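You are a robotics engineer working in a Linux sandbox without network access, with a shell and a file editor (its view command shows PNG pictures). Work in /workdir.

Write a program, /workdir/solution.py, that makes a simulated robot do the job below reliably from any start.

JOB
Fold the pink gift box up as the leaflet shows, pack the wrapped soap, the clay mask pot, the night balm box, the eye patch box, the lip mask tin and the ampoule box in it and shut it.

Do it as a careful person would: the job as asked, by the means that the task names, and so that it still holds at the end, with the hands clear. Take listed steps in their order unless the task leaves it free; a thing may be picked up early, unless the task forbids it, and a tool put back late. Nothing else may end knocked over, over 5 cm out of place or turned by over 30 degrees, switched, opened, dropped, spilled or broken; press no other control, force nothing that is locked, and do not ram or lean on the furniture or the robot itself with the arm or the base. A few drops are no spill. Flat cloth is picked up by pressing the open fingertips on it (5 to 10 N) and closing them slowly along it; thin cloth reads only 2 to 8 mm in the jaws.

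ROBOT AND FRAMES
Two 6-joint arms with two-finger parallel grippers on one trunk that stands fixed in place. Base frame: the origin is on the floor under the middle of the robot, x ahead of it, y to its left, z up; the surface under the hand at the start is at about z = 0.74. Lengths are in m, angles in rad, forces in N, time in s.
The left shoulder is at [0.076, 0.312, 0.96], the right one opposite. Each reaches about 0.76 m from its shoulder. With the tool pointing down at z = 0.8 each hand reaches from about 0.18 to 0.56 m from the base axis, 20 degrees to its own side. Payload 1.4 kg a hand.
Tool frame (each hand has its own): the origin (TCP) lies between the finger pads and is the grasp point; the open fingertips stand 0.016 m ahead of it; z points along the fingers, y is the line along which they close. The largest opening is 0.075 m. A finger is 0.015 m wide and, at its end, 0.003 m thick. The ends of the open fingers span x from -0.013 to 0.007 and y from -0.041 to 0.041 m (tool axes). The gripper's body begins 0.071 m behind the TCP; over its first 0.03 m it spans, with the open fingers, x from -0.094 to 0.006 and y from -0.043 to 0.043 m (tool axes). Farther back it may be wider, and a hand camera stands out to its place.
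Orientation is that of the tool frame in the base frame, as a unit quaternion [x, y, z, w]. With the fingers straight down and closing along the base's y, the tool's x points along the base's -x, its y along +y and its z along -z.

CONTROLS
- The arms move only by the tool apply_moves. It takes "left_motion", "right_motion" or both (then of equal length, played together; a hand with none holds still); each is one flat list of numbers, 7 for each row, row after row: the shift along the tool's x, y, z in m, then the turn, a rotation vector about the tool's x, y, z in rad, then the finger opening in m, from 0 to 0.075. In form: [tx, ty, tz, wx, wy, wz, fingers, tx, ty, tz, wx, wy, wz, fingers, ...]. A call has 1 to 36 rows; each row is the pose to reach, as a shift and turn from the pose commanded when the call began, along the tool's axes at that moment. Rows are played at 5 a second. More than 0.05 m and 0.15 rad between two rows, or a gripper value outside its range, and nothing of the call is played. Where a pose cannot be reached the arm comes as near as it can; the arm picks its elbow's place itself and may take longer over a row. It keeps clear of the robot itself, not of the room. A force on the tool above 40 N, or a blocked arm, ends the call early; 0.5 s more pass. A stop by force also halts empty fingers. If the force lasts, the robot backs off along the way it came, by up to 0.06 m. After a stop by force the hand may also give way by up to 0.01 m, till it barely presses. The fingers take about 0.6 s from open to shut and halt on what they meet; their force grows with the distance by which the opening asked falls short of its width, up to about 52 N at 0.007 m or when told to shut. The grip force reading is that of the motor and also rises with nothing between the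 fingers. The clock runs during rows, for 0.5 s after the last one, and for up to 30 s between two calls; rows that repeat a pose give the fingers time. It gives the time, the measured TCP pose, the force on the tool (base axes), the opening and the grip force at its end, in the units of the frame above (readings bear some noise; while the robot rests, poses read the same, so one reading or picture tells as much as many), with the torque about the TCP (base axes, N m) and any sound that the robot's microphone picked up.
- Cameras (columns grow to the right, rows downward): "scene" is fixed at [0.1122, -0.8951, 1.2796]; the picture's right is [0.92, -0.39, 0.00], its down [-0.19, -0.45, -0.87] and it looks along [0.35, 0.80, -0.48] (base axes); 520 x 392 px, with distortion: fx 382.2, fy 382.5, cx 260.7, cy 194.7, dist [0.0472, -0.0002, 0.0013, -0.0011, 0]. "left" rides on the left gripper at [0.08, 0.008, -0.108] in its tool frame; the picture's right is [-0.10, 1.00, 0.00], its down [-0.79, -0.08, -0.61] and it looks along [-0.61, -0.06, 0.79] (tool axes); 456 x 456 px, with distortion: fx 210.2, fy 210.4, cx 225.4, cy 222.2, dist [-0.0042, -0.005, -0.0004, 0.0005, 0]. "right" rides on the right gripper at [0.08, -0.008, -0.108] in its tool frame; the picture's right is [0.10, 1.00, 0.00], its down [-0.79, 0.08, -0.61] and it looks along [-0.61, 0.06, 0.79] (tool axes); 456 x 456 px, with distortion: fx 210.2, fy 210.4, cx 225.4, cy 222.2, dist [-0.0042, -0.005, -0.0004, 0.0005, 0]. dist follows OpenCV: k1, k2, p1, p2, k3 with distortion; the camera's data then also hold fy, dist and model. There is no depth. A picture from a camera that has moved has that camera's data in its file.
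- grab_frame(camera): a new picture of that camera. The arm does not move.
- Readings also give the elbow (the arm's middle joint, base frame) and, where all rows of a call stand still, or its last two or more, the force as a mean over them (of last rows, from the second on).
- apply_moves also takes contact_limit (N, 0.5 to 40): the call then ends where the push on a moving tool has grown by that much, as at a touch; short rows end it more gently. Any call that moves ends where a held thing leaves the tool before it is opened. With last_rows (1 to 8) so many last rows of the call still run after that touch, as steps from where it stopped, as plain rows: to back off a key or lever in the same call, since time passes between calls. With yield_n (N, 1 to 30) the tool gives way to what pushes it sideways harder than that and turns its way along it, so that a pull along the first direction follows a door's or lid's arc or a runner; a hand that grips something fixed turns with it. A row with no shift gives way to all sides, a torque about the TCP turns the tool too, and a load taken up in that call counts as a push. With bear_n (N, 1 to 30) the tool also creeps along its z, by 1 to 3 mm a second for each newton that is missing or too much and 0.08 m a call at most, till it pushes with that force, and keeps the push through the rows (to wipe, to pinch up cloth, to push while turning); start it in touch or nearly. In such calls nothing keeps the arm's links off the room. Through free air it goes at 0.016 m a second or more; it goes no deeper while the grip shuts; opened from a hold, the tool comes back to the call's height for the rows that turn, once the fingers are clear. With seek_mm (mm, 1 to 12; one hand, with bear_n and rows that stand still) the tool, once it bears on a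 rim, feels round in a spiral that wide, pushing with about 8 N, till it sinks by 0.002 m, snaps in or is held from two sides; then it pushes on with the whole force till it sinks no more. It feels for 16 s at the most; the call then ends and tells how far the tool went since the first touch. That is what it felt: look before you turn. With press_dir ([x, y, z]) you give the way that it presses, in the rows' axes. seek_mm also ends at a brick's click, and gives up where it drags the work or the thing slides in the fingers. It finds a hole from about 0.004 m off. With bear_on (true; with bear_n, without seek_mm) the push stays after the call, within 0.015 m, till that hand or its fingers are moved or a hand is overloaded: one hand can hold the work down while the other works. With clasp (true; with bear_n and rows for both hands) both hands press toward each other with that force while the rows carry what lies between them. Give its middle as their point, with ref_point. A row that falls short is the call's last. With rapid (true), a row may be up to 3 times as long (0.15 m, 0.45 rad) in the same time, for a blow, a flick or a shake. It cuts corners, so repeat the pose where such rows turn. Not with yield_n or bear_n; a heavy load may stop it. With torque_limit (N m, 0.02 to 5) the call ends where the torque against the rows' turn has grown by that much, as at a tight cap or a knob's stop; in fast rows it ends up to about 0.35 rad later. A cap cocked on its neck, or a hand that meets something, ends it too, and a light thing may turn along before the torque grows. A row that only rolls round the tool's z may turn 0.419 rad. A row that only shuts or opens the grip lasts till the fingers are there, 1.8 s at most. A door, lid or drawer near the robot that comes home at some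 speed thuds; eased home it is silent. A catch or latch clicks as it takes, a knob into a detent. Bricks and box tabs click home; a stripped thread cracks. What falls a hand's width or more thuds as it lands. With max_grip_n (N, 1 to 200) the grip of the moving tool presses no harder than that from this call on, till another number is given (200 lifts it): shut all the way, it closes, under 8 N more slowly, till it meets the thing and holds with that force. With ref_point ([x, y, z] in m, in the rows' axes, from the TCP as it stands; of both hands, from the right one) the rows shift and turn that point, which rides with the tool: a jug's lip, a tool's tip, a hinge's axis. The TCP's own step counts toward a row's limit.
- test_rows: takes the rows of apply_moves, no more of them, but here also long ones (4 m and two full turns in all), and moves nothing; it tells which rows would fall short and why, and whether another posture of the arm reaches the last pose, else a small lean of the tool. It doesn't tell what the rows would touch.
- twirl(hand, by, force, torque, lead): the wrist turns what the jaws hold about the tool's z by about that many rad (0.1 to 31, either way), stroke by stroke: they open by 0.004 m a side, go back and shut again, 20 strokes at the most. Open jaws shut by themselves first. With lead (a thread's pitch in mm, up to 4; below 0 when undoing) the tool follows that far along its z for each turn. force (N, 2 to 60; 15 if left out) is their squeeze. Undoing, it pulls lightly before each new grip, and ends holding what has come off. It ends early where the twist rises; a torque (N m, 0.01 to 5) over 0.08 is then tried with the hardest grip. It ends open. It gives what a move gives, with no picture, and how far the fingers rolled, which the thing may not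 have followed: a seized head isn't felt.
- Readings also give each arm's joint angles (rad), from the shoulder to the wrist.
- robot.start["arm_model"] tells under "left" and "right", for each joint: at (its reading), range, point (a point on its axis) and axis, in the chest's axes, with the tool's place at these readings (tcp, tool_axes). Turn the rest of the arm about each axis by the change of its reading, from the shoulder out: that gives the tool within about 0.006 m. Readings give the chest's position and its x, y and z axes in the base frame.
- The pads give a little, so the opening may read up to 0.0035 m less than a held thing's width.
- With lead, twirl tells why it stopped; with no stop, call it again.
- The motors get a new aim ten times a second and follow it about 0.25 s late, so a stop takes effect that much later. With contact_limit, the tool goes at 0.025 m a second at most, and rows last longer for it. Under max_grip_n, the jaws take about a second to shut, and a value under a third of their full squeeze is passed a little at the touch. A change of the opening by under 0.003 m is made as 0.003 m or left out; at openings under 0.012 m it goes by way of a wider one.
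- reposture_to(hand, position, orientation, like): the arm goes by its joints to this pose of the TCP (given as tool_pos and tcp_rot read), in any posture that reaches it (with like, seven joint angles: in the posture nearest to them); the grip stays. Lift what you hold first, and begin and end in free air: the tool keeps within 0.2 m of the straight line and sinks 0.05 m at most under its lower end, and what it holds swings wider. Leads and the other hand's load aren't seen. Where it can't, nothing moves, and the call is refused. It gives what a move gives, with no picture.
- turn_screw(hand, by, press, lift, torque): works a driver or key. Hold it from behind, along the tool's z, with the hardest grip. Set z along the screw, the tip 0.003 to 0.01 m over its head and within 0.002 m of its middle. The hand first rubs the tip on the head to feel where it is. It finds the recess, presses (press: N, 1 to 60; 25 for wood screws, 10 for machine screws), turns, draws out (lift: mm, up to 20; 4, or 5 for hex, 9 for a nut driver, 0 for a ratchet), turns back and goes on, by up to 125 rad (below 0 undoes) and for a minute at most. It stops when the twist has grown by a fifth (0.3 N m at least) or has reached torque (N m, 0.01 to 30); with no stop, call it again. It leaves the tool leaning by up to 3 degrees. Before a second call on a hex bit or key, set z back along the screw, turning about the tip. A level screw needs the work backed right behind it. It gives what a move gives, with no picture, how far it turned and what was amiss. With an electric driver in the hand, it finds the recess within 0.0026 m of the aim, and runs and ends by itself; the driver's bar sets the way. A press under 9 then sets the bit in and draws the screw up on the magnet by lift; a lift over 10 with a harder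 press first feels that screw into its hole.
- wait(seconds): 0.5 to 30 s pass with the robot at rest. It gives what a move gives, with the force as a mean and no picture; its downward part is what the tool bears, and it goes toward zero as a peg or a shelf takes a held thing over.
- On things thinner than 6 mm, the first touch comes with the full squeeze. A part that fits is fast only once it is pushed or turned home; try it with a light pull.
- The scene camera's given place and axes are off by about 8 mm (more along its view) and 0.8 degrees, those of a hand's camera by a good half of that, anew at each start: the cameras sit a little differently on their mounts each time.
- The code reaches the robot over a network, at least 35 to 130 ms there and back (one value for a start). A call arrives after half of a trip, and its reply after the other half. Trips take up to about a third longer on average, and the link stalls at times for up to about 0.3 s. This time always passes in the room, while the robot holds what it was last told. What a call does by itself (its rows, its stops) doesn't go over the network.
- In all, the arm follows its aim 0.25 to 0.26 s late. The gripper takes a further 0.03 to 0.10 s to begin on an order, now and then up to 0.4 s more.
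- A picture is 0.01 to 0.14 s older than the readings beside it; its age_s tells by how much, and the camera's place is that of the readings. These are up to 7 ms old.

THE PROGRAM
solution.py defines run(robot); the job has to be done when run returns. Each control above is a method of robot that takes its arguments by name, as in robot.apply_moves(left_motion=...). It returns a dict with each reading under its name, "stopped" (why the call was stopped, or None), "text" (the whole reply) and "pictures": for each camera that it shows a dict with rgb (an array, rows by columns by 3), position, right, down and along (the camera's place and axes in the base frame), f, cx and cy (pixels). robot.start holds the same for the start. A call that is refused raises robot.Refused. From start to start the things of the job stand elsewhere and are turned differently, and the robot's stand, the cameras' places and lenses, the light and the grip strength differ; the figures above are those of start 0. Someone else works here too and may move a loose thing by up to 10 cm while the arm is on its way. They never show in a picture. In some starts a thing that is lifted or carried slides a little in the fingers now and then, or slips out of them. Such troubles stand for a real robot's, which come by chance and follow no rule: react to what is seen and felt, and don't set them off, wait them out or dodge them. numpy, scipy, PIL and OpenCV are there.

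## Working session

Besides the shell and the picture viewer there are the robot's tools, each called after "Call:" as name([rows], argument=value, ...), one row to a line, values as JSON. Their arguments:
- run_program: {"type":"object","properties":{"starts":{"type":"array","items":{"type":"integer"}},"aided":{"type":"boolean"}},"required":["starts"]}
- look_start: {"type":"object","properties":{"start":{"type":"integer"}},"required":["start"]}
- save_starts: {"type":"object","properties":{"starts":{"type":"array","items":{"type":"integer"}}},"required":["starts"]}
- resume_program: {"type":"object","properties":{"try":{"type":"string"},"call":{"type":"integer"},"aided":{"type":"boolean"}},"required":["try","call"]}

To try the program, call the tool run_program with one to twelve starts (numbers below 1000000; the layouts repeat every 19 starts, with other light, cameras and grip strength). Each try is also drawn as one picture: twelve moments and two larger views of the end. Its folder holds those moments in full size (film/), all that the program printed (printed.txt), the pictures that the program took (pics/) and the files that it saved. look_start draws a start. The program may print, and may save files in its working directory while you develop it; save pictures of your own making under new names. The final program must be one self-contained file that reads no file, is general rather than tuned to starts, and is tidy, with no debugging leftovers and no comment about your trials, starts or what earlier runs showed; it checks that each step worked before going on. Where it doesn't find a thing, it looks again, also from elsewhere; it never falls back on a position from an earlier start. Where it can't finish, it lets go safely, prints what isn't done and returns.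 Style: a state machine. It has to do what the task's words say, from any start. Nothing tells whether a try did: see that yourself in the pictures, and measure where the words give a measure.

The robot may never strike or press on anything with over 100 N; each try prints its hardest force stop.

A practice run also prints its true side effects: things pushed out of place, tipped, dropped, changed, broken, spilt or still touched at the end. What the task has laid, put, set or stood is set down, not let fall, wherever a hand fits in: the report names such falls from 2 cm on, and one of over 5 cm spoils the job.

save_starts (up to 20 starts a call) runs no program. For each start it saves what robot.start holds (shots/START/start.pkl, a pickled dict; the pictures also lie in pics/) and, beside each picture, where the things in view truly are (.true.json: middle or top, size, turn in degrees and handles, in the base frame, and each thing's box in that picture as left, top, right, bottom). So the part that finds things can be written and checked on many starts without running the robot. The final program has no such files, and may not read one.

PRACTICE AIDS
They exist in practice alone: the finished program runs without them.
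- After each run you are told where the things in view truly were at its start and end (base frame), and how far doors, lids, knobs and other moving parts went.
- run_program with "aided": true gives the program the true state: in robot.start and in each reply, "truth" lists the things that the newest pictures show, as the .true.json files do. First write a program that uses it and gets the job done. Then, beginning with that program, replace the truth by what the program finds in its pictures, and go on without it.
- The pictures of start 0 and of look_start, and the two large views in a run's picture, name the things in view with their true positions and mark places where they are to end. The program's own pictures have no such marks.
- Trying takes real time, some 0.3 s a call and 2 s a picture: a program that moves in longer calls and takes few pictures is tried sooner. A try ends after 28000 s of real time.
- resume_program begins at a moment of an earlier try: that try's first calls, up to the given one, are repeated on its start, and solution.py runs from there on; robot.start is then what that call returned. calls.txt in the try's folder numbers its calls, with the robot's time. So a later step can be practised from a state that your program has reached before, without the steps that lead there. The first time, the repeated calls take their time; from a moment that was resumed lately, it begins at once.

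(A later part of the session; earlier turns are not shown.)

Call:
run_program(starts=[0,1,2,3,7,8], aided=true)

```text
start 0: the program ran to its end; ended at 413 s after 302 calls; force stops 1, the hardest at 47 N; side effects: gift box inner is still touched; picture: runs/070_start0/film.png
truly, at the start (base frame, m): pink gift box middle [0.423, -0.202, 0.741], turned -176.0 degrees; wrapped soap middle [0.517, 0.177, 0.755], turned -103.0 degrees; pink gift box inside top [0.423, -0.203, 0.742], turned -176.0 degrees; clay mask pot middle [0.505, 0.088, 0.755], turned -86.0 degrees; night balm box middle [0.585, 0.077, 0.755], turned -104.0 degrees; eye patch box middle [0.438, 0.188, 0.754], turned -94.0 degrees; lip mask tin middle [0.426, 0.099, 0.753], turned -107.0 degrees; ampoule box middle [0.597, 0.166, 0.753], turned -95.0 degrees; pink gift box right front ear middle [0.294, -0.11, 0.741], turned to -0.0 degrees (shut 90.0, open 0.0); pink gift box inner wall middle [0.411, -0.045, 0.741], turned to -0.0 degrees (shut 90.0, open 0.0); pink gift box wall top middle [0.414, -0.073, 0.741], turned to -0.0 degrees (shut 90.0, open 0.0); pink gift box front wall middle [0.416, -0.101, 0.741], turned to -0.0 degrees (shut 90.0, open 0.0); pink gift box right side middle [0.301, -0.211, 0.741], turned to 0.0 degrees (shut 90.0, open 0.0); pink gift box right back ear middle [0.309, -0.31, 0.741], turned to 0.0 degrees (shut 90.0, open 0.0); pink gift box left front ear middle [0.537, -0.092, 0.741], turned to -0.0 degrees (shut 90.0, open 0.0); pink gift box back wall middle [0.43, -0.302, 0.741], turned to -0.0 degrees (shut 90.0, open 0.0)
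truly, at the end (base frame, m): pink gift box middle [0.406, -0.217, 0.741], turned -175.0 degrees; wrapped soap middle [0.517, 0.177, 0.755], turned -103.0 degrees; pink gift box inside top [0.406, -0.218, 0.742], turned -175.0 degrees; clay mask pot middle [0.505, 0.088, 0.755], turned -86.0 degrees; night balm box middle [0.585, 0.077, 0.755], turned -104.0 degrees; eye patch box middle [0.438, 0.188, 0.754], turned -94.0 degrees; lip mask tin middle [0.426, 0.099, 0.753], turned -107.0 degrees; ampoule box middle [0.597, 0.166, 0.753], turned -95.0 degrees; pink gift box right front ear middle [0.332, -0.146, 0.767], turned to 80.3 degrees (shut 90.0, open 0.0); pink gift box inner wall middle [0.392, -0.061, 0.741], turned to 0.2 degrees (shut 90.0, open 0.0); pink gift box wall top middle [0.395, -0.089, 0.741], turned to -0.2 degrees (shut 90.0, open 0.0); pink gift box front wall middle [0.397, -0.117, 0.741], turned to 0.0 degrees (shut 90.0, open 0.0); pink gift box right side middle [0.31, -0.226, 0.767], turned to 89.5 degrees (shut 90.0, open 0.0); pink gift box left side middle [0.506, -0.208, 0.767], turned to 81.6 degrees (shut 90.0, open 0.0); pink gift box left front ear middle [0.498, -0.107, 0.766], turned to -3.2 degrees (shut 90.0, open 0.0); pink gift box right back ear middle [0.312, -0.325, 0.767], turned to -15.5 degrees (shut 90.0, open 0.0)
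truly, parts that move: pink gift box right front ear turns from 90 (shut) to 0 (open) degrees: -0 at the start, -38.1 to 146.4 on the way, 80.3 at the end; pink gift box inner wall turns from 90 (shut) to 0 (open) degrees: -0 at the start, -0 to 0.9 on the way, 0.2 at the end; pink gift box wall top turns from 90 (shut) to 0 (open) degrees: -0 at the start, -0.2 to 0.7 on the way, -0.2 at the end; pink gift box front wall turns from 90 (shut) to 0 (open) degrees: -0 at the start, -1.3 to 1.8 on the way, 0 at the end; pink gift box right side turns from 90 (shut) to 0 (open) degrees: 0 at the start, 0 to 155.5 on the way, 89.5 at the end; pink gift box right back ear turns from 90 (shut) to 0 (open) degrees: 0 at the start, -38.6 to 0 on the way, -15.5 at the end; pink gift box left front ear turns from 90 (shut) to 0 (open) degrees: -0 at the start, -16 to 0.5 on the way, -3.2 at the end; pink gift box back wall turns from 90 (shut) to 0 (open) degrees: -0 at the start, -0.7 to 0.1 on the way, -0.1 at the end

start 1: the program ran to its end; ended at 904 s after 677 calls; force stops 0; side effects: gift box inner is still touched; gift box right back ear is still touched; picture: runs/070_start1/film.png
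truly, at the start (base frame, m): pink gift box middle [0.417, -0.141, 0.741], turned -180.0 degrees; wrapped soap middle [0.556, 0.212, 0.755], turned -93.0 degrees; pink gift box inside top [0.417, -0.143, 0.742], turned -180.0 degrees; clay mask pot middle [0.559, 0.123, 0.755], turned -76.0 degrees; night balm box middle [0.639, 0.125, 0.755], turned -94.0 degrees; eye patch box middle [0.476, 0.209, 0.754], turned -84.0 degrees; lip mask tin middle [0.479, 0.12, 0.753], turned -97.0 degrees; ampoule box middle [0.636, 0.215, 0.753], turned -85.0 degrees; pink gift box right front ear middle [0.294, -0.041, 0.741], turned to -0.0 degrees (shut 90.0, open 0.0); pink gift box right side middle [0.295, -0.142, 0.741], turned to -0.0 degrees (shut 90.0, open 0.0); pink gift box front wall middle [0.416, -0.041, 0.741], turned to -0.0 degrees (shut 90.0, open 0.0); pink gift box wall top middle [0.416, -0.012, 0.741], turned to -0.0 degrees (shut 90.0, open 0.0); pink gift box inner wall middle [0.416, 0.016, 0.741], turned to -0.0 degrees (shut 90.0, open 0.0); pink gift box right back ear middle [0.296, -0.242, 0.741], turned to 0.0 degrees (shut 90.0, open 0.0); goods tray middle [0.558, 0.167, 0.747], turned -88.0 degrees; pink gift box back wall middle [0.418, -0.242, 0.741], turned to -0.0 degrees (shut 90.0, open 0.0)
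truly, at the end (base frame, m): pink gift box middle [0.413, -0.243, 0.741], turned 179.0 degrees; wrapped soap middle [0.556, 0.212, 0.755], turned -93.0 degrees; pink gift box inside top [0.413, -0.245, 0.742], turned 179.0 degrees; clay mask pot middle [0.559, 0.123, 0.755], turned -76.0 degrees; night balm box middle [0.639, 0.125, 0.755], turned -94.0 degrees; eye patch box middle [0.476, 0.209, 0.754], turned -84.0 degrees; lip mask tin middle [0.479, 0.12, 0.753], turned -97.0 degrees; ampoule box middle [0.636, 0.215, 0.753], turned -85.0 degrees; pink gift box right back ear middle [0.329, -0.293, 0.769], turned to 141.6 degrees (shut 90.0, open 0.0); pink gift box inner wall middle [0.415, -0.086, 0.741], turned to 0.1 degrees (shut 90.0, open 0.0); pink gift box wall top middle [0.415, -0.114, 0.741], turned to -0.1 degrees (shut 90.0, open 0.0); pink gift box right side middle [0.313, -0.242, 0.767], turned to 81.4 degrees (shut 90.0, open 0.0); pink gift box front wall middle [0.414, -0.143, 0.741], turned to 0.0 degrees (shut 90.0, open 0.0); pink gift box back wall middle [0.412, -0.344, 0.741], turned to -0.2 degrees (shut 90.0, open 0.0); pink gift box right front ear middle [0.342, -0.164, 0.771], turned to 77.9 degrees (shut 90.0, open 0.0); pink gift box left front ear middle [0.485, -0.168, 0.771], turned to 80.9 degrees (shut 90.0, open 0.0)
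truly, parts that move: pink gift box right front ear turns from 90 (shut) to 0 (open) degrees: -0 at the start, -28.4 to 141.6 on the way, 77.9 at the end; pink gift box right side turns from 90 (shut) to 0 (open) degrees: -0 at the start, -0 to 154.6 on the way, 81.4 at the end; pink gift box front wall turns from 90 (shut) to 0 (open) degrees: -0 at the start, -1.7 to 1.6 on the way, 0 at the end; pink gift box wall top turns from 90 (shut) to 0 (open) degrees: -0 at the start, -0.2 to 0.6 on the way, -0.1 at the end; pink gift box inner wall turns from 90 (shut) to 0 (open) degrees: -0 at the start, -0 to 0.9 on the way, 0.1 at the end; pink gift box right back ear turns from 90 (shut) to 0 (open) degrees: 0 at the start, -28.5 to 141.6 on the way, 141.6 at the end; pink gift box back wall turns from 90 (shut) to 0 (open) degrees: -0 at the start, -0.6 to 0.4 on the way, -0.2 at the end; pink gift box left side turns from 90 (shut) to 0 (open) degrees: 0 at the start, 0 to 145.4 on the way, 81 at the end

start 2: the program ran to its end; ended at 200 s after 156 calls; force stops 0; side effects: none; picture: runs/070_start2/film.png
truly, at the start (base frame, m): pink gift box middle [0.385, -0.135, 0.741], turned 151.0 degrees; wrapped soap middle [0.51, 0.266, 0.755], turned -89.0 degrees; pink gift box inside top [0.384, -0.136, 0.742], turned 151.0 degrees; clay mask pot middle [0.519, 0.176, 0.755], turned -72.0 degrees; night balm box middle [0.598, 0.184, 0.755], turned -90.0 degrees; eye patch box middle [0.43, 0.258, 0.754], turned -80.0 degrees; lip mask tin middle [0.439, 0.168, 0.753], turned -93.0 degrees; ampoule box middle [0.59, 0.274, 0.753], turned -81.0 degrees; pink gift box right side middle [0.278, -0.076, 0.741], turned to 0.0 degrees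 (shut 90.0, open 0.0); pink gift box right front ear middle [0.327, 0.013, 0.741], turned to -0.0 degrees (shut 90.0, open 0.0); pink gift box right back ear middle [0.23, -0.164, 0.741], turned to 0.0 degrees (shut 90.0, open 0.0); pink gift box front wall middle [0.433, -0.047, 0.741], turned to -0.0 degrees (shut 90.0, open 0.0); pink gift box wall top middle [0.447, -0.022, 0.741], turned to -0.0 degrees (shut 90.0, open 0.0); pink gift box back wall middle [0.336, -0.223, 0.741], turned to -0.0 degrees (shut 90.0, open 0.0); pink gift box inner wall middle [0.46, 0.003, 0.741], turned to -0.0 degrees (shut 90.0, open 0.0); pink gift box right lid wing middle [0.189, -0.257, 0.741], turned to 0.0 degrees (shut 90.0, open 0.0)
truly, at the end (base frame, m): pink gift box middle [0.442, -0.428, 0.741], turned 141.0 degrees; wrapped soap middle [0.51, 0.266, 0.755], turned -89.0 degrees; pink gift box inside top [0.442, -0.429, 0.742], turned 141.0 degrees; clay mask pot middle [0.519, 0.176, 0.755], turned -72.0 degrees; night balm box middle [0.598, 0.184, 0.755], turned -90.0 degrees; eye patch box middle [0.43, 0.258, 0.754], turned -80.0 degrees; lip mask tin middle [0.439, 0.168, 0.753], turned -93.0 degrees; ampoule box middle [0.59, 0.274, 0.753], turned -81.0 degrees; pink gift box right back ear middle [0.286, -0.431, 0.749], turned to 0.0 degrees (shut 90.0, open 0.0); pink gift box right side middle [0.348, -0.353, 0.749], turned to 17.8 degrees (shut 90.0, open 0.0); pink gift box right lid wing middle [0.228, -0.514, 0.741], turned to 0.0 degrees (shut 90.0, open 0.0); pink gift box back wall middle [0.379, -0.507, 0.741], turned to 0.1 degrees (shut 90.0, open 0.0); pink gift box right front ear middle [0.412, -0.274, 0.749], turned to 0.3 degrees (shut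 90.0, open 0.0); pink gift box lid middle [0.318, -0.582, 0.741], turned to -0.1 degrees (shut 90.0, open 0.0); pink gift box front wall middle [0.506, -0.35, 0.741], turned to 0.8 degrees (shut 90.0, open 0.0); pink gift box wall top middle [0.524, -0.328, 0.742], turned to 0.0 degrees (shut 90.0, open 0.0)
truly, parts that move: pink gift box right side turns from 90 (shut) to 0 (open) degrees: 0 at the start, 0 to 35.8 on the way, 17.8 at the end; pink gift box right front ear turns from 90 (shut) to 0 (open) degrees: -0 at the start, -0 to 0.3 on the way, 0.3 at the end; pink gift box right back ear turns from 90 (shut) to 0 (open) degrees: 0 at the start, 0 to 0.1 on the way, 0 at the end; pink gift box front wall turns from 90 (shut) to 0 (open) degrees: -0 at the start, -0 to 0.8 on the way, 0.8 at the end; pink gift box wall top turns from 90 (shut) to 0 (open) degrees: -0 at the start, -0 to -0 on the way, 0 at the end; pink gift box back wall turns from 90 (shut) to 0 (open) degrees: -0 at the start, -0 to 0.1 on the way, 0.1 at the end; pink gift box inner wall turns from 90 (shut) to 0 (open) degrees: -0 at the start, -0 to -0 on the way, 0 at the end; pink gift box right lid wing turns from 90 (shut) to 0 (open) degrees: 0 at the start, 0 to 0 on the way, 0 at the end

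start 3: the program ran to its end; ended at 425 s after 338 calls; force stops 1, the hardest at 52 N; side effects: gift box inner is still touched; picture: runs/070_start3/film.png
truly, at the start (base frame, m): pink gift box middle [0.382, -0.294, 0.741], turned -160.0 degrees; wrapped soap middle [0.455, 0.121, 0.755], turned -90.0 degrees; pink gift box inside top [0.382, -0.295, 0.742], turned -160.0 degrees; clay mask pot middle [0.463, 0.031, 0.755], turned -73.0 degrees; night balm box middle [0.542, 0.038, 0.755], turned -91.0 degrees; eye patch box middle [0.375, 0.114, 0.754], turned -81.0 degrees; lip mask tin middle [0.383, 0.025, 0.753], turned -94.0 degrees; ampoule box middle [0.535, 0.128, 0.753], turned -82.0 degrees; pink gift box inner wall middle [0.329, -0.146, 0.741], turned to -0.0 degrees (shut 90.0, open 0.0); pink gift box wall top middle [0.339, -0.172, 0.741], turned to -0.0 degrees (shut 90.0, open 0.0); pink gift box front wall middle [0.348, -0.199, 0.741], turned to -0.0 degrees (shut 90.0, open 0.0); pink gift box right front ear middle [0.233, -0.239, 0.741], turned to -0.0 degrees (shut 90.0, open 0.0); pink gift box right side middle [0.267, -0.335, 0.741], turned to 0.0 degrees (shut 90.0, open 0.0); pink gift box left front ear middle [0.462, -0.157, 0.741], turned to -0.0 degrees (shut 90.0, open 0.0); pink gift box left side middle [0.497, -0.253, 0.741], turned to 0.0 degrees (shut 90.0, open 0.0); pink gift box back wall middle [0.416, -0.389, 0.741], turned to -0.0 degrees (shut 90.0, open 0.0)
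truly, at the end (base frame, m): pink gift box middle [0.423, -0.308, 0.741], turned -165.0 degrees; wrapped soap middle [0.455, 0.121, 0.755], turned -90.0 degrees; pink gift box inside top [0.423, -0.309, 0.742], turned -165.0 degrees; clay mask pot middle [0.463, 0.031, 0.755], turned -73.0 degrees; night balm box middle [0.542, 0.038, 0.755], turned -91.0 degrees; eye patch box middle [0.375, 0.114, 0.754], turned -81.0 degrees; lip mask tin middle [0.383, 0.025, 0.753], turned -94.0 degrees; ampoule box middle [0.535, 0.128, 0.753], turned -82.0 degrees; pink gift box right front ear middle [0.337, -0.249, 0.767], turned to 77.8 degrees (shut 90.0, open 0.0); pink gift box inner wall middle [0.382, -0.156, 0.741], turned to 0.1 degrees (shut 90.0, open 0.0); pink gift box wall top middle [0.39, -0.183, 0.741], turned to -0.1 degrees (shut 90.0, open 0.0); pink gift box front wall middle [0.397, -0.211, 0.741], turned to -0.0 degrees (shut 90.0, open 0.0); pink gift box right side middle [0.33, -0.333, 0.767], turned to 90.3 degrees (shut 90.0, open 0.0); pink gift box left front ear middle [0.494, -0.184, 0.766], turned to -1.1 degrees (shut 90.0, open 0.0); pink gift box left side middle [0.519, -0.283, 0.767], turned to 80.8 degrees (shut 90.0, open 0.0); pink gift box right back ear middle [0.347, -0.43, 0.767], turned to -16.9 degrees (shut 90.0, open 0.0)
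truly, parts that move: pink gift box inner wall turns from 90 (shut) to 0 (open) degrees: -0 at the start, -0 to 0.8 on the way, 0.1 at the end; pink gift box wall top turns from 90 (shut) to 0 (open) degrees: -0 at the start, -0.3 to 0.7 on the way, -0.1 at the end; pink gift box front wall turns from 90 (shut) to 0 (open) degrees: -0 at the start, -1.3 to 1.2 on the way, -0 at the end; pink gift box right front ear turns from 90 (shut) to 0 (open) degrees: -0 at the start, -42 to 142 on the way, 77.8 at the end; pink gift box right side turns from 90 (shut) to 0 (open) degrees: 0 at the start, 0 to 156.7 on the way, 90.3 at the end; pink gift box left front ear turns from 90 (shut) to 0 (open) degrees: -0 at the start, -10.8 to 0.1 on the way, -1.1 at the end; pink gift box left side turns from 90 (shut) to 0 (open) degrees: 0 at the start, 0 to 146.2 on the way, 80.8 at the end; pink gift box back wall turns from 90 (shut) to 0 (open) degrees: -0 at the start, -0.4 to 0.1 on the way, -0.4 at the end

start 7: the program ran to its end; ended at 717 s after 592 calls; force stops 0; side effects: none; picture: runs/070_start7/film.png
truly, at the start (base frame, m): pink gift box middle [0.457, -0.307, 0.741], turned -175.0 degrees; wrapped soap middle [0.512, 0.141, 0.755], turned -94.0 degrees; pink gift box inside top [0.457, -0.308, 0.742], turned -175.0 degrees; clay mask pot middle [0.515, 0.051, 0.755], turned -77.0 degrees; night balm box middle [0.595, 0.053, 0.755], turned -95.0 degrees; eye patch box middle [0.432, 0.139, 0.754], turned -85.0 degrees; lip mask tin middle [0.435, 0.049, 0.753], turned -98.0 degrees; ampoule box middle [0.592, 0.143, 0.753], turned -86.0 degrees; pink gift box right front ear middle [0.328, -0.216, 0.741], turned to -0.0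 degrees (shut 90.0, open 0.0); pink gift box inner wall middle [0.444, -0.15, 0.741], turned to -0.0 degrees (shut 90.0, open 0.0); pink gift box wall top middle [0.447, -0.178, 0.741], turned to -0.0 degrees (shut 90.0, open 0.0); pink gift box front wall middle [0.449, -0.206, 0.741], turned to -0.0 degrees (shut 90.0, open 0.0); pink gift box right side middle [0.336, -0.317, 0.741], turned to 0.0 degrees (shut 90.0, open 0.0); pink gift box right back ear middle [0.344, -0.416, 0.741], turned to 0.0 degrees (shut 90.0, open 0.0); pink gift box left front ear middle [0.57, -0.196, 0.741], turned to -0.0 degrees (shut 90.0, open 0.0); pink gift box back wall middle [0.466, -0.407, 0.741], turned to -0.0 degrees (shut 90.0, open 0.0)
truly, at the end (base frame, m): pink gift box middle [0.41, -0.313, 0.741], turned -170.0 degrees; wrapped soap middle [0.512, 0.141, 0.755], turned -94.0 degrees; pink gift box inside top [0.411, -0.314, 0.742], turned -170.0 degrees; clay mask pot middle [0.515, 0.051, 0.755], turned -77.0 degrees; night balm box middle [0.595, 0.053, 0.755], turned -95.0 degrees; eye patch box middle [0.432, 0.139, 0.754], turned -85.0 degrees; lip mask tin middle [0.435, 0.049, 0.753], turned -98.0 degrees; ampoule box middle [0.592, 0.143, 0.753], turned -86.0 degrees; pink gift box left front ear middle [0.467, -0.225, 0.771], turned to 79.9 degrees (shut 90.0, open 0.0); pink gift box right front ear middle [0.329, -0.248, 0.768], turned to 78.4 degrees (shut 90.0, open 0.0); pink gift box left side middle [0.508, -0.296, 0.767], turned to 82.0 degrees (shut 90.0, open 0.0); pink gift box front wall middle [0.393, -0.214, 0.741], turned to 0.1 degrees (shut 90.0, open 0.0); pink gift box inner wall middle [0.383, -0.159, 0.741], turned to 0.2 degrees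 (shut 90.0, open 0.0); pink gift box wall top middle [0.388, -0.186, 0.741], turned to -0.2 degrees (shut 90.0, open 0.0); pink gift box right side middle [0.315, -0.33, 0.767], turned to 87.3 degrees (shut 90.0, open 0.0); pink gift box left back ear middle [0.527, -0.394, 0.766], turned to -2.8 degrees (shut 90.0, open 0.0)
truly, parts that move: pink gift box right front ear turns from 90 (shut) to 0 (open) degrees: -0 at the start, -46.6 to 141.9 on the way, 78.4 at the end; pink gift box inner wall turns from 90 (shut) to 0 (open) degrees: -0 at the start, -0 to 0.8 on the way, 0.2 at the end; pink gift box wall top turns from 90 (shut) to 0 (open) degrees: -0 at the start, -0.2 to 0.5 on the way, -0.2 at the end; pink gift box front wall turns from 90 (shut) to 0 (open) degrees: -0 at the start, -1.5 to 0.4 on the way, 0.1 at the end; pink gift box right side turns from 90 (shut) to 0 (open) degrees: 0 at the start, 0 to 160.5 on the way, 87.3 at the end; pink gift box right back ear turns from 90 (shut) to 0 (open) degrees: 0 at the start, -47 to 0 on the way, -24.4 at the end; pink gift box left front ear turns from 90 (shut) to 0 (open) degrees: -0 at the start, -15.1 to 146.1 on the way, 79.9 at the end; pink gift box back wall turns from 90 (shut) to 0 (open) degrees: -0 at the start, -0.8 to 0.1 on the way, -0 at the end

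start 8: the program ran to its end; ended at 880 s after 589 calls; force stops 0; side effects: none; picture: runs/070_start8/film.png
truly, at the start (base frame, m): pink gift box middle [0.49, -0.119, 0.741], turned 157.0 degrees; wrapped soap middle [0.626, 0.322, 0.755], turned -97.0 degrees; pink gift box inside top [0.49, -0.12, 0.742], turned 157.0 degrees; clay mask pot middle [0.624, 0.232, 0.755], turned -80.0 degrees; night balm box middle [0.704, 0.23, 0.755], turned -98.0 degrees; eye patch box middle [0.546, 0.324, 0.754], turned -88.0 degrees; lip mask tin middle [0.544, 0.234, 0.753], turned -101.0 degrees; ampoule box middle [0.706, 0.32, 0.753], turned -89.0 degrees; pink gift box right side middle [0.378, -0.072, 0.741], turned to -0.0 degrees (shut 90.0, open 0.0); pink gift box right back ear middle [0.34, -0.165, 0.741], turned to 0.0 degrees (shut 90.0, open 0.0); pink gift box right front ear middle [0.417, 0.021, 0.741], turned to -0.0 degrees (shut 90.0, open 0.0); pink gift box right lid wing middle [0.309, -0.261, 0.741], turned to 0.0 degrees (shut 90.0, open 0.0); pink gift box front wall middle [0.529, -0.026, 0.741], turned to -0.0 degrees (shut 90.0, open 0.0); pink gift box back wall middle [0.452, -0.212, 0.741], turned to -0.0 degrees (shut 90.0, open 0.0); pink gift box wall top middle [0.54, 0.0, 0.741], turned to 0.0 degrees (shut 90.0, open 0.0); pink gift box inner wall middle [0.551, 0.026, 0.741], turned to 0.0 degrees (shut 90.0, open 0.0)
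truly, at the end (base frame, m): pink gift box middle [0.446, -0.236, 0.741], turned 179.0 degrees; wrapped soap middle [0.626, 0.322, 0.755], turned -97.0 degrees; pink gift box inside top [0.446, -0.237, 0.742], turned 179.0 degrees; clay mask pot middle [0.624, 0.232, 0.755], turned -80.0 degrees; night balm box middle [0.704, 0.23, 0.755], turned -98.0 degrees; eye patch box middle [0.546, 0.324, 0.754], turned -88.0 degrees; lip mask tin middle [0.544, 0.234, 0.753], turned -101.0 degrees; ampoule box middle [0.706, 0.32, 0.753], turned -89.0 degrees; pink gift box left back ear middle [0.517, -0.307, 0.77], turned to 93.7 degrees (shut 90.0, open 0.0); pink gift box left side middle [0.545, -0.237, 0.767], turned to 82.6 degrees (shut 90.0, open 0.0); pink gift box back wall middle [0.445, -0.336, 0.741], turned to 0.3 degrees (shut 90.0, open 0.0); pink gift box right back ear middle [0.374, -0.305, 0.769], turned to 92.7 degrees (shut 90.0, open 0.0); pink gift box lid middle [0.443, -0.433, 0.741], turned to 0.0 degrees (shut 90.0, open 0.0); pink gift box left front ear middle [0.518, -0.159, 0.771], turned to 78.9 degrees (shut 90.0, open 0.0); pink gift box left lid wing middle [0.556, -0.439, 0.741], turned to 0.1 degrees (shut 90.0, open 0.0); pink gift box right side middle [0.348, -0.234, 0.767], turned to 84.8 degrees (shut 90.0, open 0.0)
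truly, parts that move: pink gift box right side turns from 90 (shut) to 0 (open) degrees: -0 at the start, -0 to 152.6 on the way, 84.8 at the end; pink gift box right back ear turns from 90 (shut) to 0 (open) degrees: 0 at the start, -25.3 to 172 on the way, 92.7 at the end; pink gift box right front ear turns from 90 (shut) to 0 (open) degrees: -0 at the start, -25 to 144.3 on the way, 78.8 at the end; pink gift box right lid wing turns from 90 (shut) to 0 (open) degrees: 0 at the start, 0 to 0.1 on the way, 0 at the end; pink gift box front wall turns from 90 (shut) to 0 (open) degrees: -0 at the start, -2.2 to 1.4 on the way, -0.9 at the end; pink gift box back wall turns from 90 (shut) to 0 (open) degrees: -0 at the start, -2.2 to 0.5 on the way, 0.3 at the end; pink gift box wall top turns from 90 (shut) to 0 (open) degrees: 0 at the start, -0.2 to 0.8 on the way, 0.3 at the end; pink gift box inner wall turns from 90 (shut) to 0 (open) degrees: 0 at the start, 0 to 1 on the way, 0.4 at the end
```

```bash
cd /workdir/runs; ls | tail -6
```

```text
070_start0
070_start1
070_start2
070_start3
070_start7
070_start8
```

```bash
cd /workdir; cat > dev/sum.sh <<'E'
#!/bin/bash
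# sum.sh RUN [pattern]  compact log of each start
for d in /workdir/runs/$1*; do echo "== $(basename $d)"; grep -v " tip \[" $d/log.txt | grep -v "GLANCE good" | awk '/STROKE/{if($0==p)next; k=$0; sub(/^#[0-9]+ /,"",k); if(k==pk)next; pk=k} /TURN/{pk=""} {print}' | grep -E "${2:-.}" | cut -c1-${W:-170}; done
E
chmod +x dev/sum.sh; dev/sum.sh 070_start0; dev/sum.sh 070_start2;  dev/sum.sh 070_start3 | tail -12; dev/sum.sh 070_start7 | tail -22
```

```text
== 070_start0
#0 TURN survey 0 t=0
#0 LOOK good True 0.71 at 0.416 -0.205 4 err [-7.3 -1.5 -0.1]  0.2s
#3 LOOK good True 0.65 at 0.422 -0.203 4 err [-1.1  1.  -0.2]  0.3s
#8 TURN sides 0 t=16
#8 STROKE Claw ['near'] (1, np.int64(8), 42, 1.15)
#21 TURN sides 1 t=32
#24 LOOK good True 0.69 at 0.419 -0.203 4 err [-2.5  1.5  0.1] near 4/4 0.4s
#24 STROKE Claw ['near'] (1, np.int64(-8), 42, 1.15)
#39 TURN sides 2 t=51
#42 LOOK good True 0.68 at 0.422 -0.205 4 err [-2.1 -0.4 -0.2] near 14/15 0.4s
#42 STROKE Scoop ['near'] (1, 15, 0)
#54 STOP stopped in row 27 (right hand): the force on the tool passed its limit at 47 N (the readings are from after th
#54 PRINT raise the sides: the right hand was stopped: stopped in row 27 (right hand): the force on the tool passed its limit at 47 N (the readings are from after the sto
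#62 TURN sides 3 t=96
#65 LOOK BAD True 0.61 at 0.453 -0.209 -1 err [ 1.1  0.9 -0.5] near 88/90 nfe -14/-15 nbe -3/-16 0.7s
#65 SLIDE [ 0.452 -0.21  -1.   ] -> [ 0.407 -0.21  -1.   ] haul
#75 LOOK good True 0.59 at 0.407 -0.213 -1 err [-0.7 -0.2 -0.3] near 93/90 nfe -15/-15 nbe -15/-16 0.1s
#75 STROKE Claw ['far'] (-1, np.int64(-8), 42, 1.15)
#92 TURN sides 4 t=139
#95 LOOK good True 0.63 at 0.408 -0.211 -2 err [-1.7  1.8  0.1] near 88/90 far 11/11 nfe -13/-15? nbe -16/-16 0.3s
#95 STROKE Claw ['far'] (-1, np.int64(8), 42, 1.15)
#112 TURN sides 5 t=162
#115 LOOK good True 0.60 at 0.402 -0.213 -2 err [-0.4  1.4  0.1] near 87/89 far 20/20 nfe -13/-15? ffe 3/0 nbe -15/-16 0.3s
#115 STROKE Scoop ['far'] (-1, 7, 0)
#135 TURN sides 6 t=202
#140 LOOK good True 0.57 at 0.404 -0.215 -2 err [ 0.3 -0.5 -0.2] near 92/89 far 84/82 nfe -13/-15? ffe -3/-3 nbe -16/-16 fbe -4/-4 0.9s
#140 TURN ears 0 t=210
#140 STROKE Fork ['near front ear'] (-1, 12)
#164 TURN ears 1 t=259
#169 LOOK good True 0.65 at 0.406 -0.217 -2 err [ 0.8 -0.1 -0.2] near 89/90 far 85/82 nfe 86/80 ffe -4/-3 nbe -15/-16 fbe -4/-4? 1.1s
#169 SLIDE [ 0.406 -0.217 -2.214] -> [ 0.406 -0.217  5.786] haul
#179 LOOK good True 0.56 at 0.407 -0.218 5 err [ 0.7  0.6 -0.2] near 90/90 far 84/82 nfe 86/80 ffe -4/-3 nbe -15/-16 fbe -4/-4? 0.2s
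#179 STROKE Fork ['far front ear'] (1, 5)
#185 SHORT n: row 10 (row 10: the arm would meet the robot's body; short by 0.007 m and 0.017 rad)
#185 PRINT fold the ears in: the left hand was stopped: out of reach
#187 SHORT n: row 1 (row 1: the arm would meet the robot's body; short by 0.023 m and 0.0 rad)
#189 SHORT n: row 1 (row 1: the arm would meet the robot's body; short by 0.024 m and 0.0 rad)
#191 SHORT n: row 1 (row 1: the arm would meet the robot's body; short by 0.023 m and 0.0 rad)
#191 TURN ears 2 t=301
#192 SHORT n: row 1 (row 1: the arm would meet the robot's body; short by 0.031 m and 0.0 rad)
#192 PRINT fold the ears in: the left hand was stopped: out of reach
#194 SHORT n: row 1 (row 1: the arm would meet the robot's body; short by 0.024 m and 0.0 rad)
#196 SHORT n: row 1 (row 1: the arm would meet the robot's body; short by 0.023 m and 0.0 rad)
#198 SHORT n: row 1 (row 1: the arm would meet the robot's body; short by 0.023 m and 0.0 rad)
#198 TURN ears 3 t=308
#199 SHORT n: row 1 (row 1: the arm would meet the robot's body; short by 0.029 m and 0.0 rad)
#199 PRINT fold the ears in: the left hand was stopped: out of reach
#201 SHORT n: row 1 (row 1: the arm would meet the robot's body; short by 0.024 m and 0.0 rad)
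#203 SHORT n: row 1 (row 1: the arm would meet the robot's body; short by 0.023 m and 0.0 rad)
#205 SHORT n: row 1 (row 1: the arm would meet the robot's body; short by 0.023 m and 0.0 rad)
#205 TURN ears 4 t=315
#206 SHORT n: row 1 (row 1: the arm would meet the robot's body; short by 0.029 m and 0.0 rad)
#206 PRINT fold the ears in: the left hand was stopped: out of reach
#208 SHORT n: row 1 (row 1: the arm would meet the robot's body; short by 0.024 m and 0.0 rad)
#210 SHORT n: row 1 (row 1: the arm would meet the robot's body; short by 0.024 m and 0.0 rad)
#212 SHORT n: row 1 (row 1: the arm would meet the robot's body; short by 0.024 m and 0.0 rad)
#212 TURN ears 5 t=322
#213 SHORT n: row 1 (row 1: the arm would meet the robot's body; short by 0.029 m and 0.0 rad)
#213 PRINT fold the ears in: the left hand was stopped: out of reach
#215 SHORT n: row 1 (row 1: the arm would meet the robot's body; short by 0.023 m and 0.0 rad)
#217 SHORT n: row 1 (row 1: the arm would meet the robot's body; short by 0.023 m and 0.0 rad)
#219 SHORT n: row 1 (row 1: the arm would meet the robot's body; short by 0.023 m and 0.0 rad)
#219 TURN ears 6 t=330
#220 SHORT n: row 1 (row 1: the arm would meet the robot's body; short by 0.029 m and 0.0 rad)
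#220 PRINT fold the ears in: the left hand was stopped: out of reach
#222 SHORT n: row 1 (row 1: the arm would meet the robot's body; short by 0.023 m and 0.0 rad)
#224 SHORT n: row 1 (row 1: the arm would meet the robot's body; short by 0.023 m and 0.0 rad)
#226 SHORT n: row 1 (row 1: the arm would meet the robot's body; short by 0.023 m and 0.0 rad)
#226 TURN ears 7 t=337
#227 SHORT n: row 1 (row 1: the arm would meet the robot's body; short by 0.029 m and 0.0 rad)
#227 PRINT fold the ears in: the left hand was stopped: out of reach
#229 SHORT n: row 1 (row 1: the arm would meet the robot's body; short by 0.023 m and 0.0 rad)
#231 SHORT n: row 1 (row 1: the arm would meet the robot's body; short by 0.023 m and 0.0 rad)
#233 SHORT n: row 1 (row 1: the arm would meet the robot's body; short by 0.023 m and 0.0 rad)
#233 TURN ears 8 t=344
#234 SHORT n: row 1 (row 1: the arm would meet the robot's body; short by 0.029 m and 0.0 rad)
#234 PRINT fold the ears in: the left hand was stopped: out of reach
#236 SHORT n: row 1 (row 1: the arm would meet the robot's body; short by 0.023 m and 0.0 rad)
#238 SHORT n: row 1 (row 1: the arm would meet the robot's body; short by 0.023 m and 0.0 rad)
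#240 SHORT n: row 1 (row 1: the arm would meet the robot's body; short by 0.024 m and 0.0 rad)
#240 TURN ears 9 t=351
#241 SHORT n: row 1 (row 1: the arm would meet the robot's body; short by 0.029 m and 0.0 rad)
#241 PRINT fold the ears in: the left hand was stopped: out of reach
#243 SHORT n: row 1 (row 1: the arm would meet the robot's body; short by 0.023 m and 0.0 rad)
#245 SHORT n: row 1 (row 1: the arm would meet the robot's body; short by 0.024 m and 0.0 rad)
#247 SHORT n: row 1 (row 1: the arm would meet the robot's body; short by 0.024 m and 0.0 rad)
#247 TURN ears 10 t=358
#248 SHORT n: row 1 (row 1: the arm would meet the robot's body; short by 0.028 m and 0.0 rad)
#248 PRINT fold the ears in: the left hand was stopped: out of reach
#250 SHORT n: row 1 (row 1: the arm would meet the robot's body; short by 0.023 m and 0.0 rad)
#252 SHORT n: row 1 (row 1: the arm would meet the robot's body; short by 0.023 m and 0.0 rad)
#254 SHORT n: row 1 (row 1: the arm would meet the robot's body; short by 0.023 m and 0.0 rad)
#254 TURN ears 11 t=365
#255 SHORT n: row 1 (row 1: the arm would meet the robot's body; short by 0.029 m and 0.0 rad)
#255 PRINT fold the ears in: the left hand was stopped: out of reach
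#257 SHORT n: row 1 (row 1: the arm would meet the robot's body; short by 0.023 m and 0.0 rad)
#259 SHORT n: row 1 (row 1: the arm would meet the robot's body; short by 0.023 m and 0.0 rad)
#261 SHORT n: row 1 (row 1: the arm would meet the robot's body; short by 0.024 m and 0.0 rad)
#261 TURN ears 12 t=372
#262 SHORT n: row 1 (row 1: the arm would meet the robot's body; short by 0.029 m and 0.0 rad)
#262 PRINT fold the ears in: the left hand was stopped: out of reach
#264 SHORT n: row 1 (row 1: the arm would meet the robot's body; short by 0.023 m and 0.0 rad)
#266 SHORT n: row 1 (row 1: the arm would meet the robot's body; short by 0.023 m and 0.0 rad)
#268 SHORT n: row 1 (row 1: the arm would meet the robot's body; short by 0.023 m and 0.0 rad)
#268 TURN ears 13 t=379
#269 SHORT n: row 1 (row 1: the arm would meet the robot's body; short by 0.029 m and 0.0 rad)
#269 PRINT fold the ears in: the left hand was stopped: out of reach
#271 SHORT n: row 1 (row 1: the arm would meet the robot's body; short by 0.023 m and 0.0 rad)
#273 SHORT n: row 1 (row 1: the arm would meet the robot's body; short by 0.023 m and 0.0 rad)
#275 SHORT n: row 1 (row 1: the arm would meet the robot's body; short by 0.024 m and 0.0 rad)
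#275 TURN ears 14 t=386
#276 SHORT n: row 1 (row 1: the arm would meet the robot's body; short by 0.029 m and 0.0 rad)
#276 PRINT fold the ears in: the left hand was stopped: out of reach
#278 SHORT n: row 1 (row 1: the arm would meet the robot's body; short by 0.024 m and 0.0 rad)
#280 SHORT n: row 1 (row 1: the arm would meet the robot's body; short by 0.023 m and 0.0 rad)
#282 SHORT n: row 1 (row 1: the arm would meet the robot's body; short by 0.023 m and 0.0 rad)
#282 TURN ears 15 t=393
#283 SHORT n: row 1 (row 1: the arm would meet the robot's body; short by 0.028 m and 0.0 rad)
#283 PRINT fold the ears in: the left hand was stopped: out of reach
#285 SHORT n: row 1 (row 1: the arm would meet the robot's body; short by 0.024 m and 0.0 rad)
#287 SHORT n: row 1 (row 1: the arm would meet the robot's body; short by 0.023 m and 0.0 rad)
#289 SHORT n: row 1 (row 1: the arm would meet the robot's body; short by 0.023 m and 0.0 rad)
#289 TURN ears 16 t=400
#290 SHORT n: row 1 (row 1: the arm would meet the robot's body; short by 0.029 m and 0.0 rad)
#290 PRINT fold the ears in: the left hand was stopped: out of reach
#292 SHORT n: row 1 (row 1: the arm would meet the robot's body; short by 0.024 m and 0.0 rad)
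#294 SHORT n: row 1 (row 1: the arm would meet the robot's body; short by 0.023 m and 0.0 rad)
#296 SHORT n: row 1 (row 1: the arm would meet the robot's body; short by 0.023 m and 0.0 rad)
#298 SHORT n: row 1 (row 1: the arm would meet the robot's body; short by 0.024 m and 0.0 rad)
#300 SHORT n: row 1 (row 1: the arm would meet the robot's body; short by 0.023 m and 0.0 rad)
#302 SHORT n: row 1 (row 1: the arm would meet the robot's body; short by 0.023 m and 0.0 rad)
#302 PRINT Not done: fold the ears in, fold the front wall over, fold the lid's wings and flap, raise the back wall, pack the goods, shut the lid.
#302 FIN t=413 [406 -217 0 y5 t0] near=90 far=82 nfe=80 ffe=-3 nbe=-16
== 070_start2
#0 TURN survey 0 t=0
#0 LOOK good True 0.57 at 0.383 -0.123 -28 err [-0.7 13.6  0.8]  0.2s
#3 LOOK good True 0.56 at 0.383 -0.129 -28 err [-0.9  7.6  0.7]  0.2s
#8 TURN sides 0 t=15
#8 SLIDE [  0.383  -0.129 -28.289] -> [  0.428  -0.429 -28.289] drag
#25 LOOK good True 0.51 at 0.425 -0.385 -41 err [ 0.2 -2.1  0.7]  0.2s
#25 SLIDE [  0.425  -0.385 -41.269] -> [  0.455  -0.445 -41.269] drag
#38 LOOK good True 0.50 at 0.445 -0.427 -39 err [4.  0.4 0.1]  0.2s
#38 STROKE Claw ['near'] (1, np.int64(8), 42, 1.15)
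#53 TURN sides 1 t=71
#56 LOOK good True 0.54 at 0.443 -0.425 -39 err [1.8 4.4 0.2] near 17/18 0.3s
#56 NOROOM 0s
#56 PRINT raise the sides: there is no room for the next stroke
#60 TURN sides 2 t=83
#60 NOROOM 0s
#60 PRINT raise the sides: there is no room for the next stroke
#64 TURN sides 3 t=88
#64 NOROOM 0s
#64 PRINT raise the sides: there is no room for the next stroke
#68 TURN sides 4 t=93
#68 NOROOM 0s
#68 PRINT raise the sides: there is no room for the next stroke
#72 TURN sides 5 t=98
#72 NOROOM 0s
#72 PRINT raise the sides: there is no room for the next stroke
#76 TURN sides 6 t=103
#76 NOROOM 0s
#76 PRINT raise the sides: there is no room for the next stroke
#80 TURN sides 7 t=108
#80 NOROOM 0s
#80 PRINT raise the sides: there is no room for the next stroke
#84 TURN sides 8 t=112
#84 NOROOM 0s
#84 PRINT raise the sides: there is no room for the next stroke
#88 TURN sides 9 t=117
#88 NOROOM 0s
#88 PRINT raise the sides: there is no room for the next stroke
#92 TURN sides 10 t=122
#92 NOROOM 0s
#92 PRINT raise the sides: there is no room for the next stroke
#96 TURN sides 11 t=127
#96 NOROOM 0s
#96 PRINT raise the sides: there is no room for the next stroke
#100 TURN sides 12 t=132
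#100 NOROOM 0s
#100 PRINT raise the sides: there is no room for the next stroke
#104 TURN sides 13 t=137
#104 NOROOM 0s
#104 PRINT raise the sides: there is no room for the next stroke
#108 TURN sides 14 t=142
#108 NOROOM 0s
#108 PRINT raise the sides: there is no room for the next stroke
#112 TURN sides 15 t=147
#112 NOROOM 0s
#112 PRINT raise the sides: there is no room for the next stroke
#116 TURN sides 16 t=152
#116 NOROOM 0s
#116 PRINT raise the sides: there is no room for the next stroke
#120 TURN sides 17 t=157
#120 NOROOM 0s
#120 PRINT raise the sides: there is no room for the next stroke
#124 TURN sides 18 t=162
#124 NOROOM 0s
#124 PRINT raise the sides: there is no room for the next stroke
#128 TURN sides 19 t=166
#128 NOROOM 0s
#128 PRINT raise the sides: there is no room for the next stroke
#132 TURN sides 20 t=171
#132 NOROOM 0s
#132 PRINT raise the sides: there is no room for the next stroke
#136 TURN sides 21 t=176
#136 NOROOM 0s
#136 PRINT raise the sides: there is no room for the next stroke
#140 TURN sides 22 t=181
#140 NOROOM 0s
#140 PRINT raise the sides: there is no room for the next stroke
#144 TURN sides 23 t=186
#144 NOROOM 0s
#144 PRINT raise the sides: there is no room for the next stroke
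#148 TURN sides 24 t=191
#148 NOROOM 0s
#148 PRINT raise the sides: there is no room for the next stroke
#156 PRINT Not done: raise the sides, fold the ears in, fold the front wall over, fold the lid's wings and flap, raise the back wall, pack the goods, shut the lid.
#156 FIN t=200 [442 -428 0 y-39 t0] near=18 front=1
#325 SHORT n: row 1 (row 1: the arm would meet the robot's body; short by 0.024 m and 0.0 rad)
#325 TURN ears 16 t=412
#326 SHORT n: row 1 (row 1: the arm would meet the robot's body; short by 0.026 m and 0.0 rad)
#326 PRINT fold the ears in: the left hand was stopped: out of reach
#328 SHORT n: row 1 (row 1: the arm would meet the robot's body; short by 0.024 m and 0.0 rad)
#330 SHORT n: row 1 (row 1: the arm would meet the robot's body; short by 0.023 m and 0.0 rad)
#332 SHORT n: row 1 (row 1: the arm would meet the robot's body; short by 0.022 m and 0.0 rad)
#334 SHORT n: row 1 (row 1: the arm would meet the robot's body; short by 0.023 m and 0.0 rad)
#336 SHORT n: row 1 (row 1: the arm would meet the robot's body; short by 0.023 m and 0.0 rad)
#338 SHORT n: row 1 (row 1: the arm would meet the robot's body; short by 0.023 m and 0.0 rad)
#338 PRINT Not done: fold the ears in, fold the front wall over, fold the lid's wings and flap, raise the back wall, pack the goods, shut the lid.
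#338 FIN t=425 [423 -308 0 y15 t0] near=90 far=81 nfe=78 ffe=-1 nbe=-17
#566 SHORT n: row 1 (row 1: the arm would meet the other arm; short by 0.012 m and 0.0 rad)
#566 PRINT fold the ears in: the left hand was stopped: out of reach
#568 SHORT n: row 1 (row 1: the arm would meet the other arm; short by 0.023 m and 0.0 rad)
#570 SHORT n: row 1 (row 1: the arm would meet the other arm; short by 0.023 m and 0.0 rad)
#572 SHORT n: row 1 (row 1: the arm would meet the other arm; short by 0.024 m and 0.0 rad)
#572 TURN ears 15 t=698
#573 SHORT n: row 1 (row 1: the arm would meet the other arm; short by 0.012 m and 0.0 rad)
#573 PRINT fold the ears in: the left hand was stopped: out of reach
#575 SHORT n: row 1 (row 1: the arm would meet the other arm; short by 0.024 m and 0.0 rad)
#577 SHORT n: row 1 (row 1: the arm would meet the other arm; short by 0.024 m and 0.0 rad)
#579 SHORT n: row 1 (row 1: the arm would meet the other arm; short by 0.024 m and 0.0 rad)
#579 TURN ears 16 t=704
#580 SHORT n: row 1 (row 1: the arm would meet the other arm; short by 0.011 m and 0.0 rad)
#580 PRINT fold the ears in: the left hand was stopped: out of reach
#582 SHORT n: row 1 (row 1: the arm would meet the other arm; short by 0.023 m and 0.0 rad)
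#584 SHORT n: row 1 (row 1: the arm would meet the other arm; short by 0.024 m and 0.0 rad)
#586 SHORT n: row 1 (row 1: the arm would meet the other arm; short by 0.024 m and 0.0 rad)
#588 SHORT n: row 1 (row 1: the arm would meet the other arm; short by 0.023 m and 0.0 rad)
#590 SHORT n: row 1 (row 1: the arm would meet the other arm; short by 0.024 m and 0.0 rad)
#592 SHORT n: row 1 (row 1: the arm would meet the other arm; short by 0.023 m and 0.0 rad)
#592 PRINT Not done: fold the ears in, fold the front wall over, fold the lid's wings and flap, raise the back wall, pack the goods, shut the lid.
#592 FIN t=717 [410 -313 0 y10 t0] near=87 far=82 nfe=78 ffe=80 fbe=-3
```

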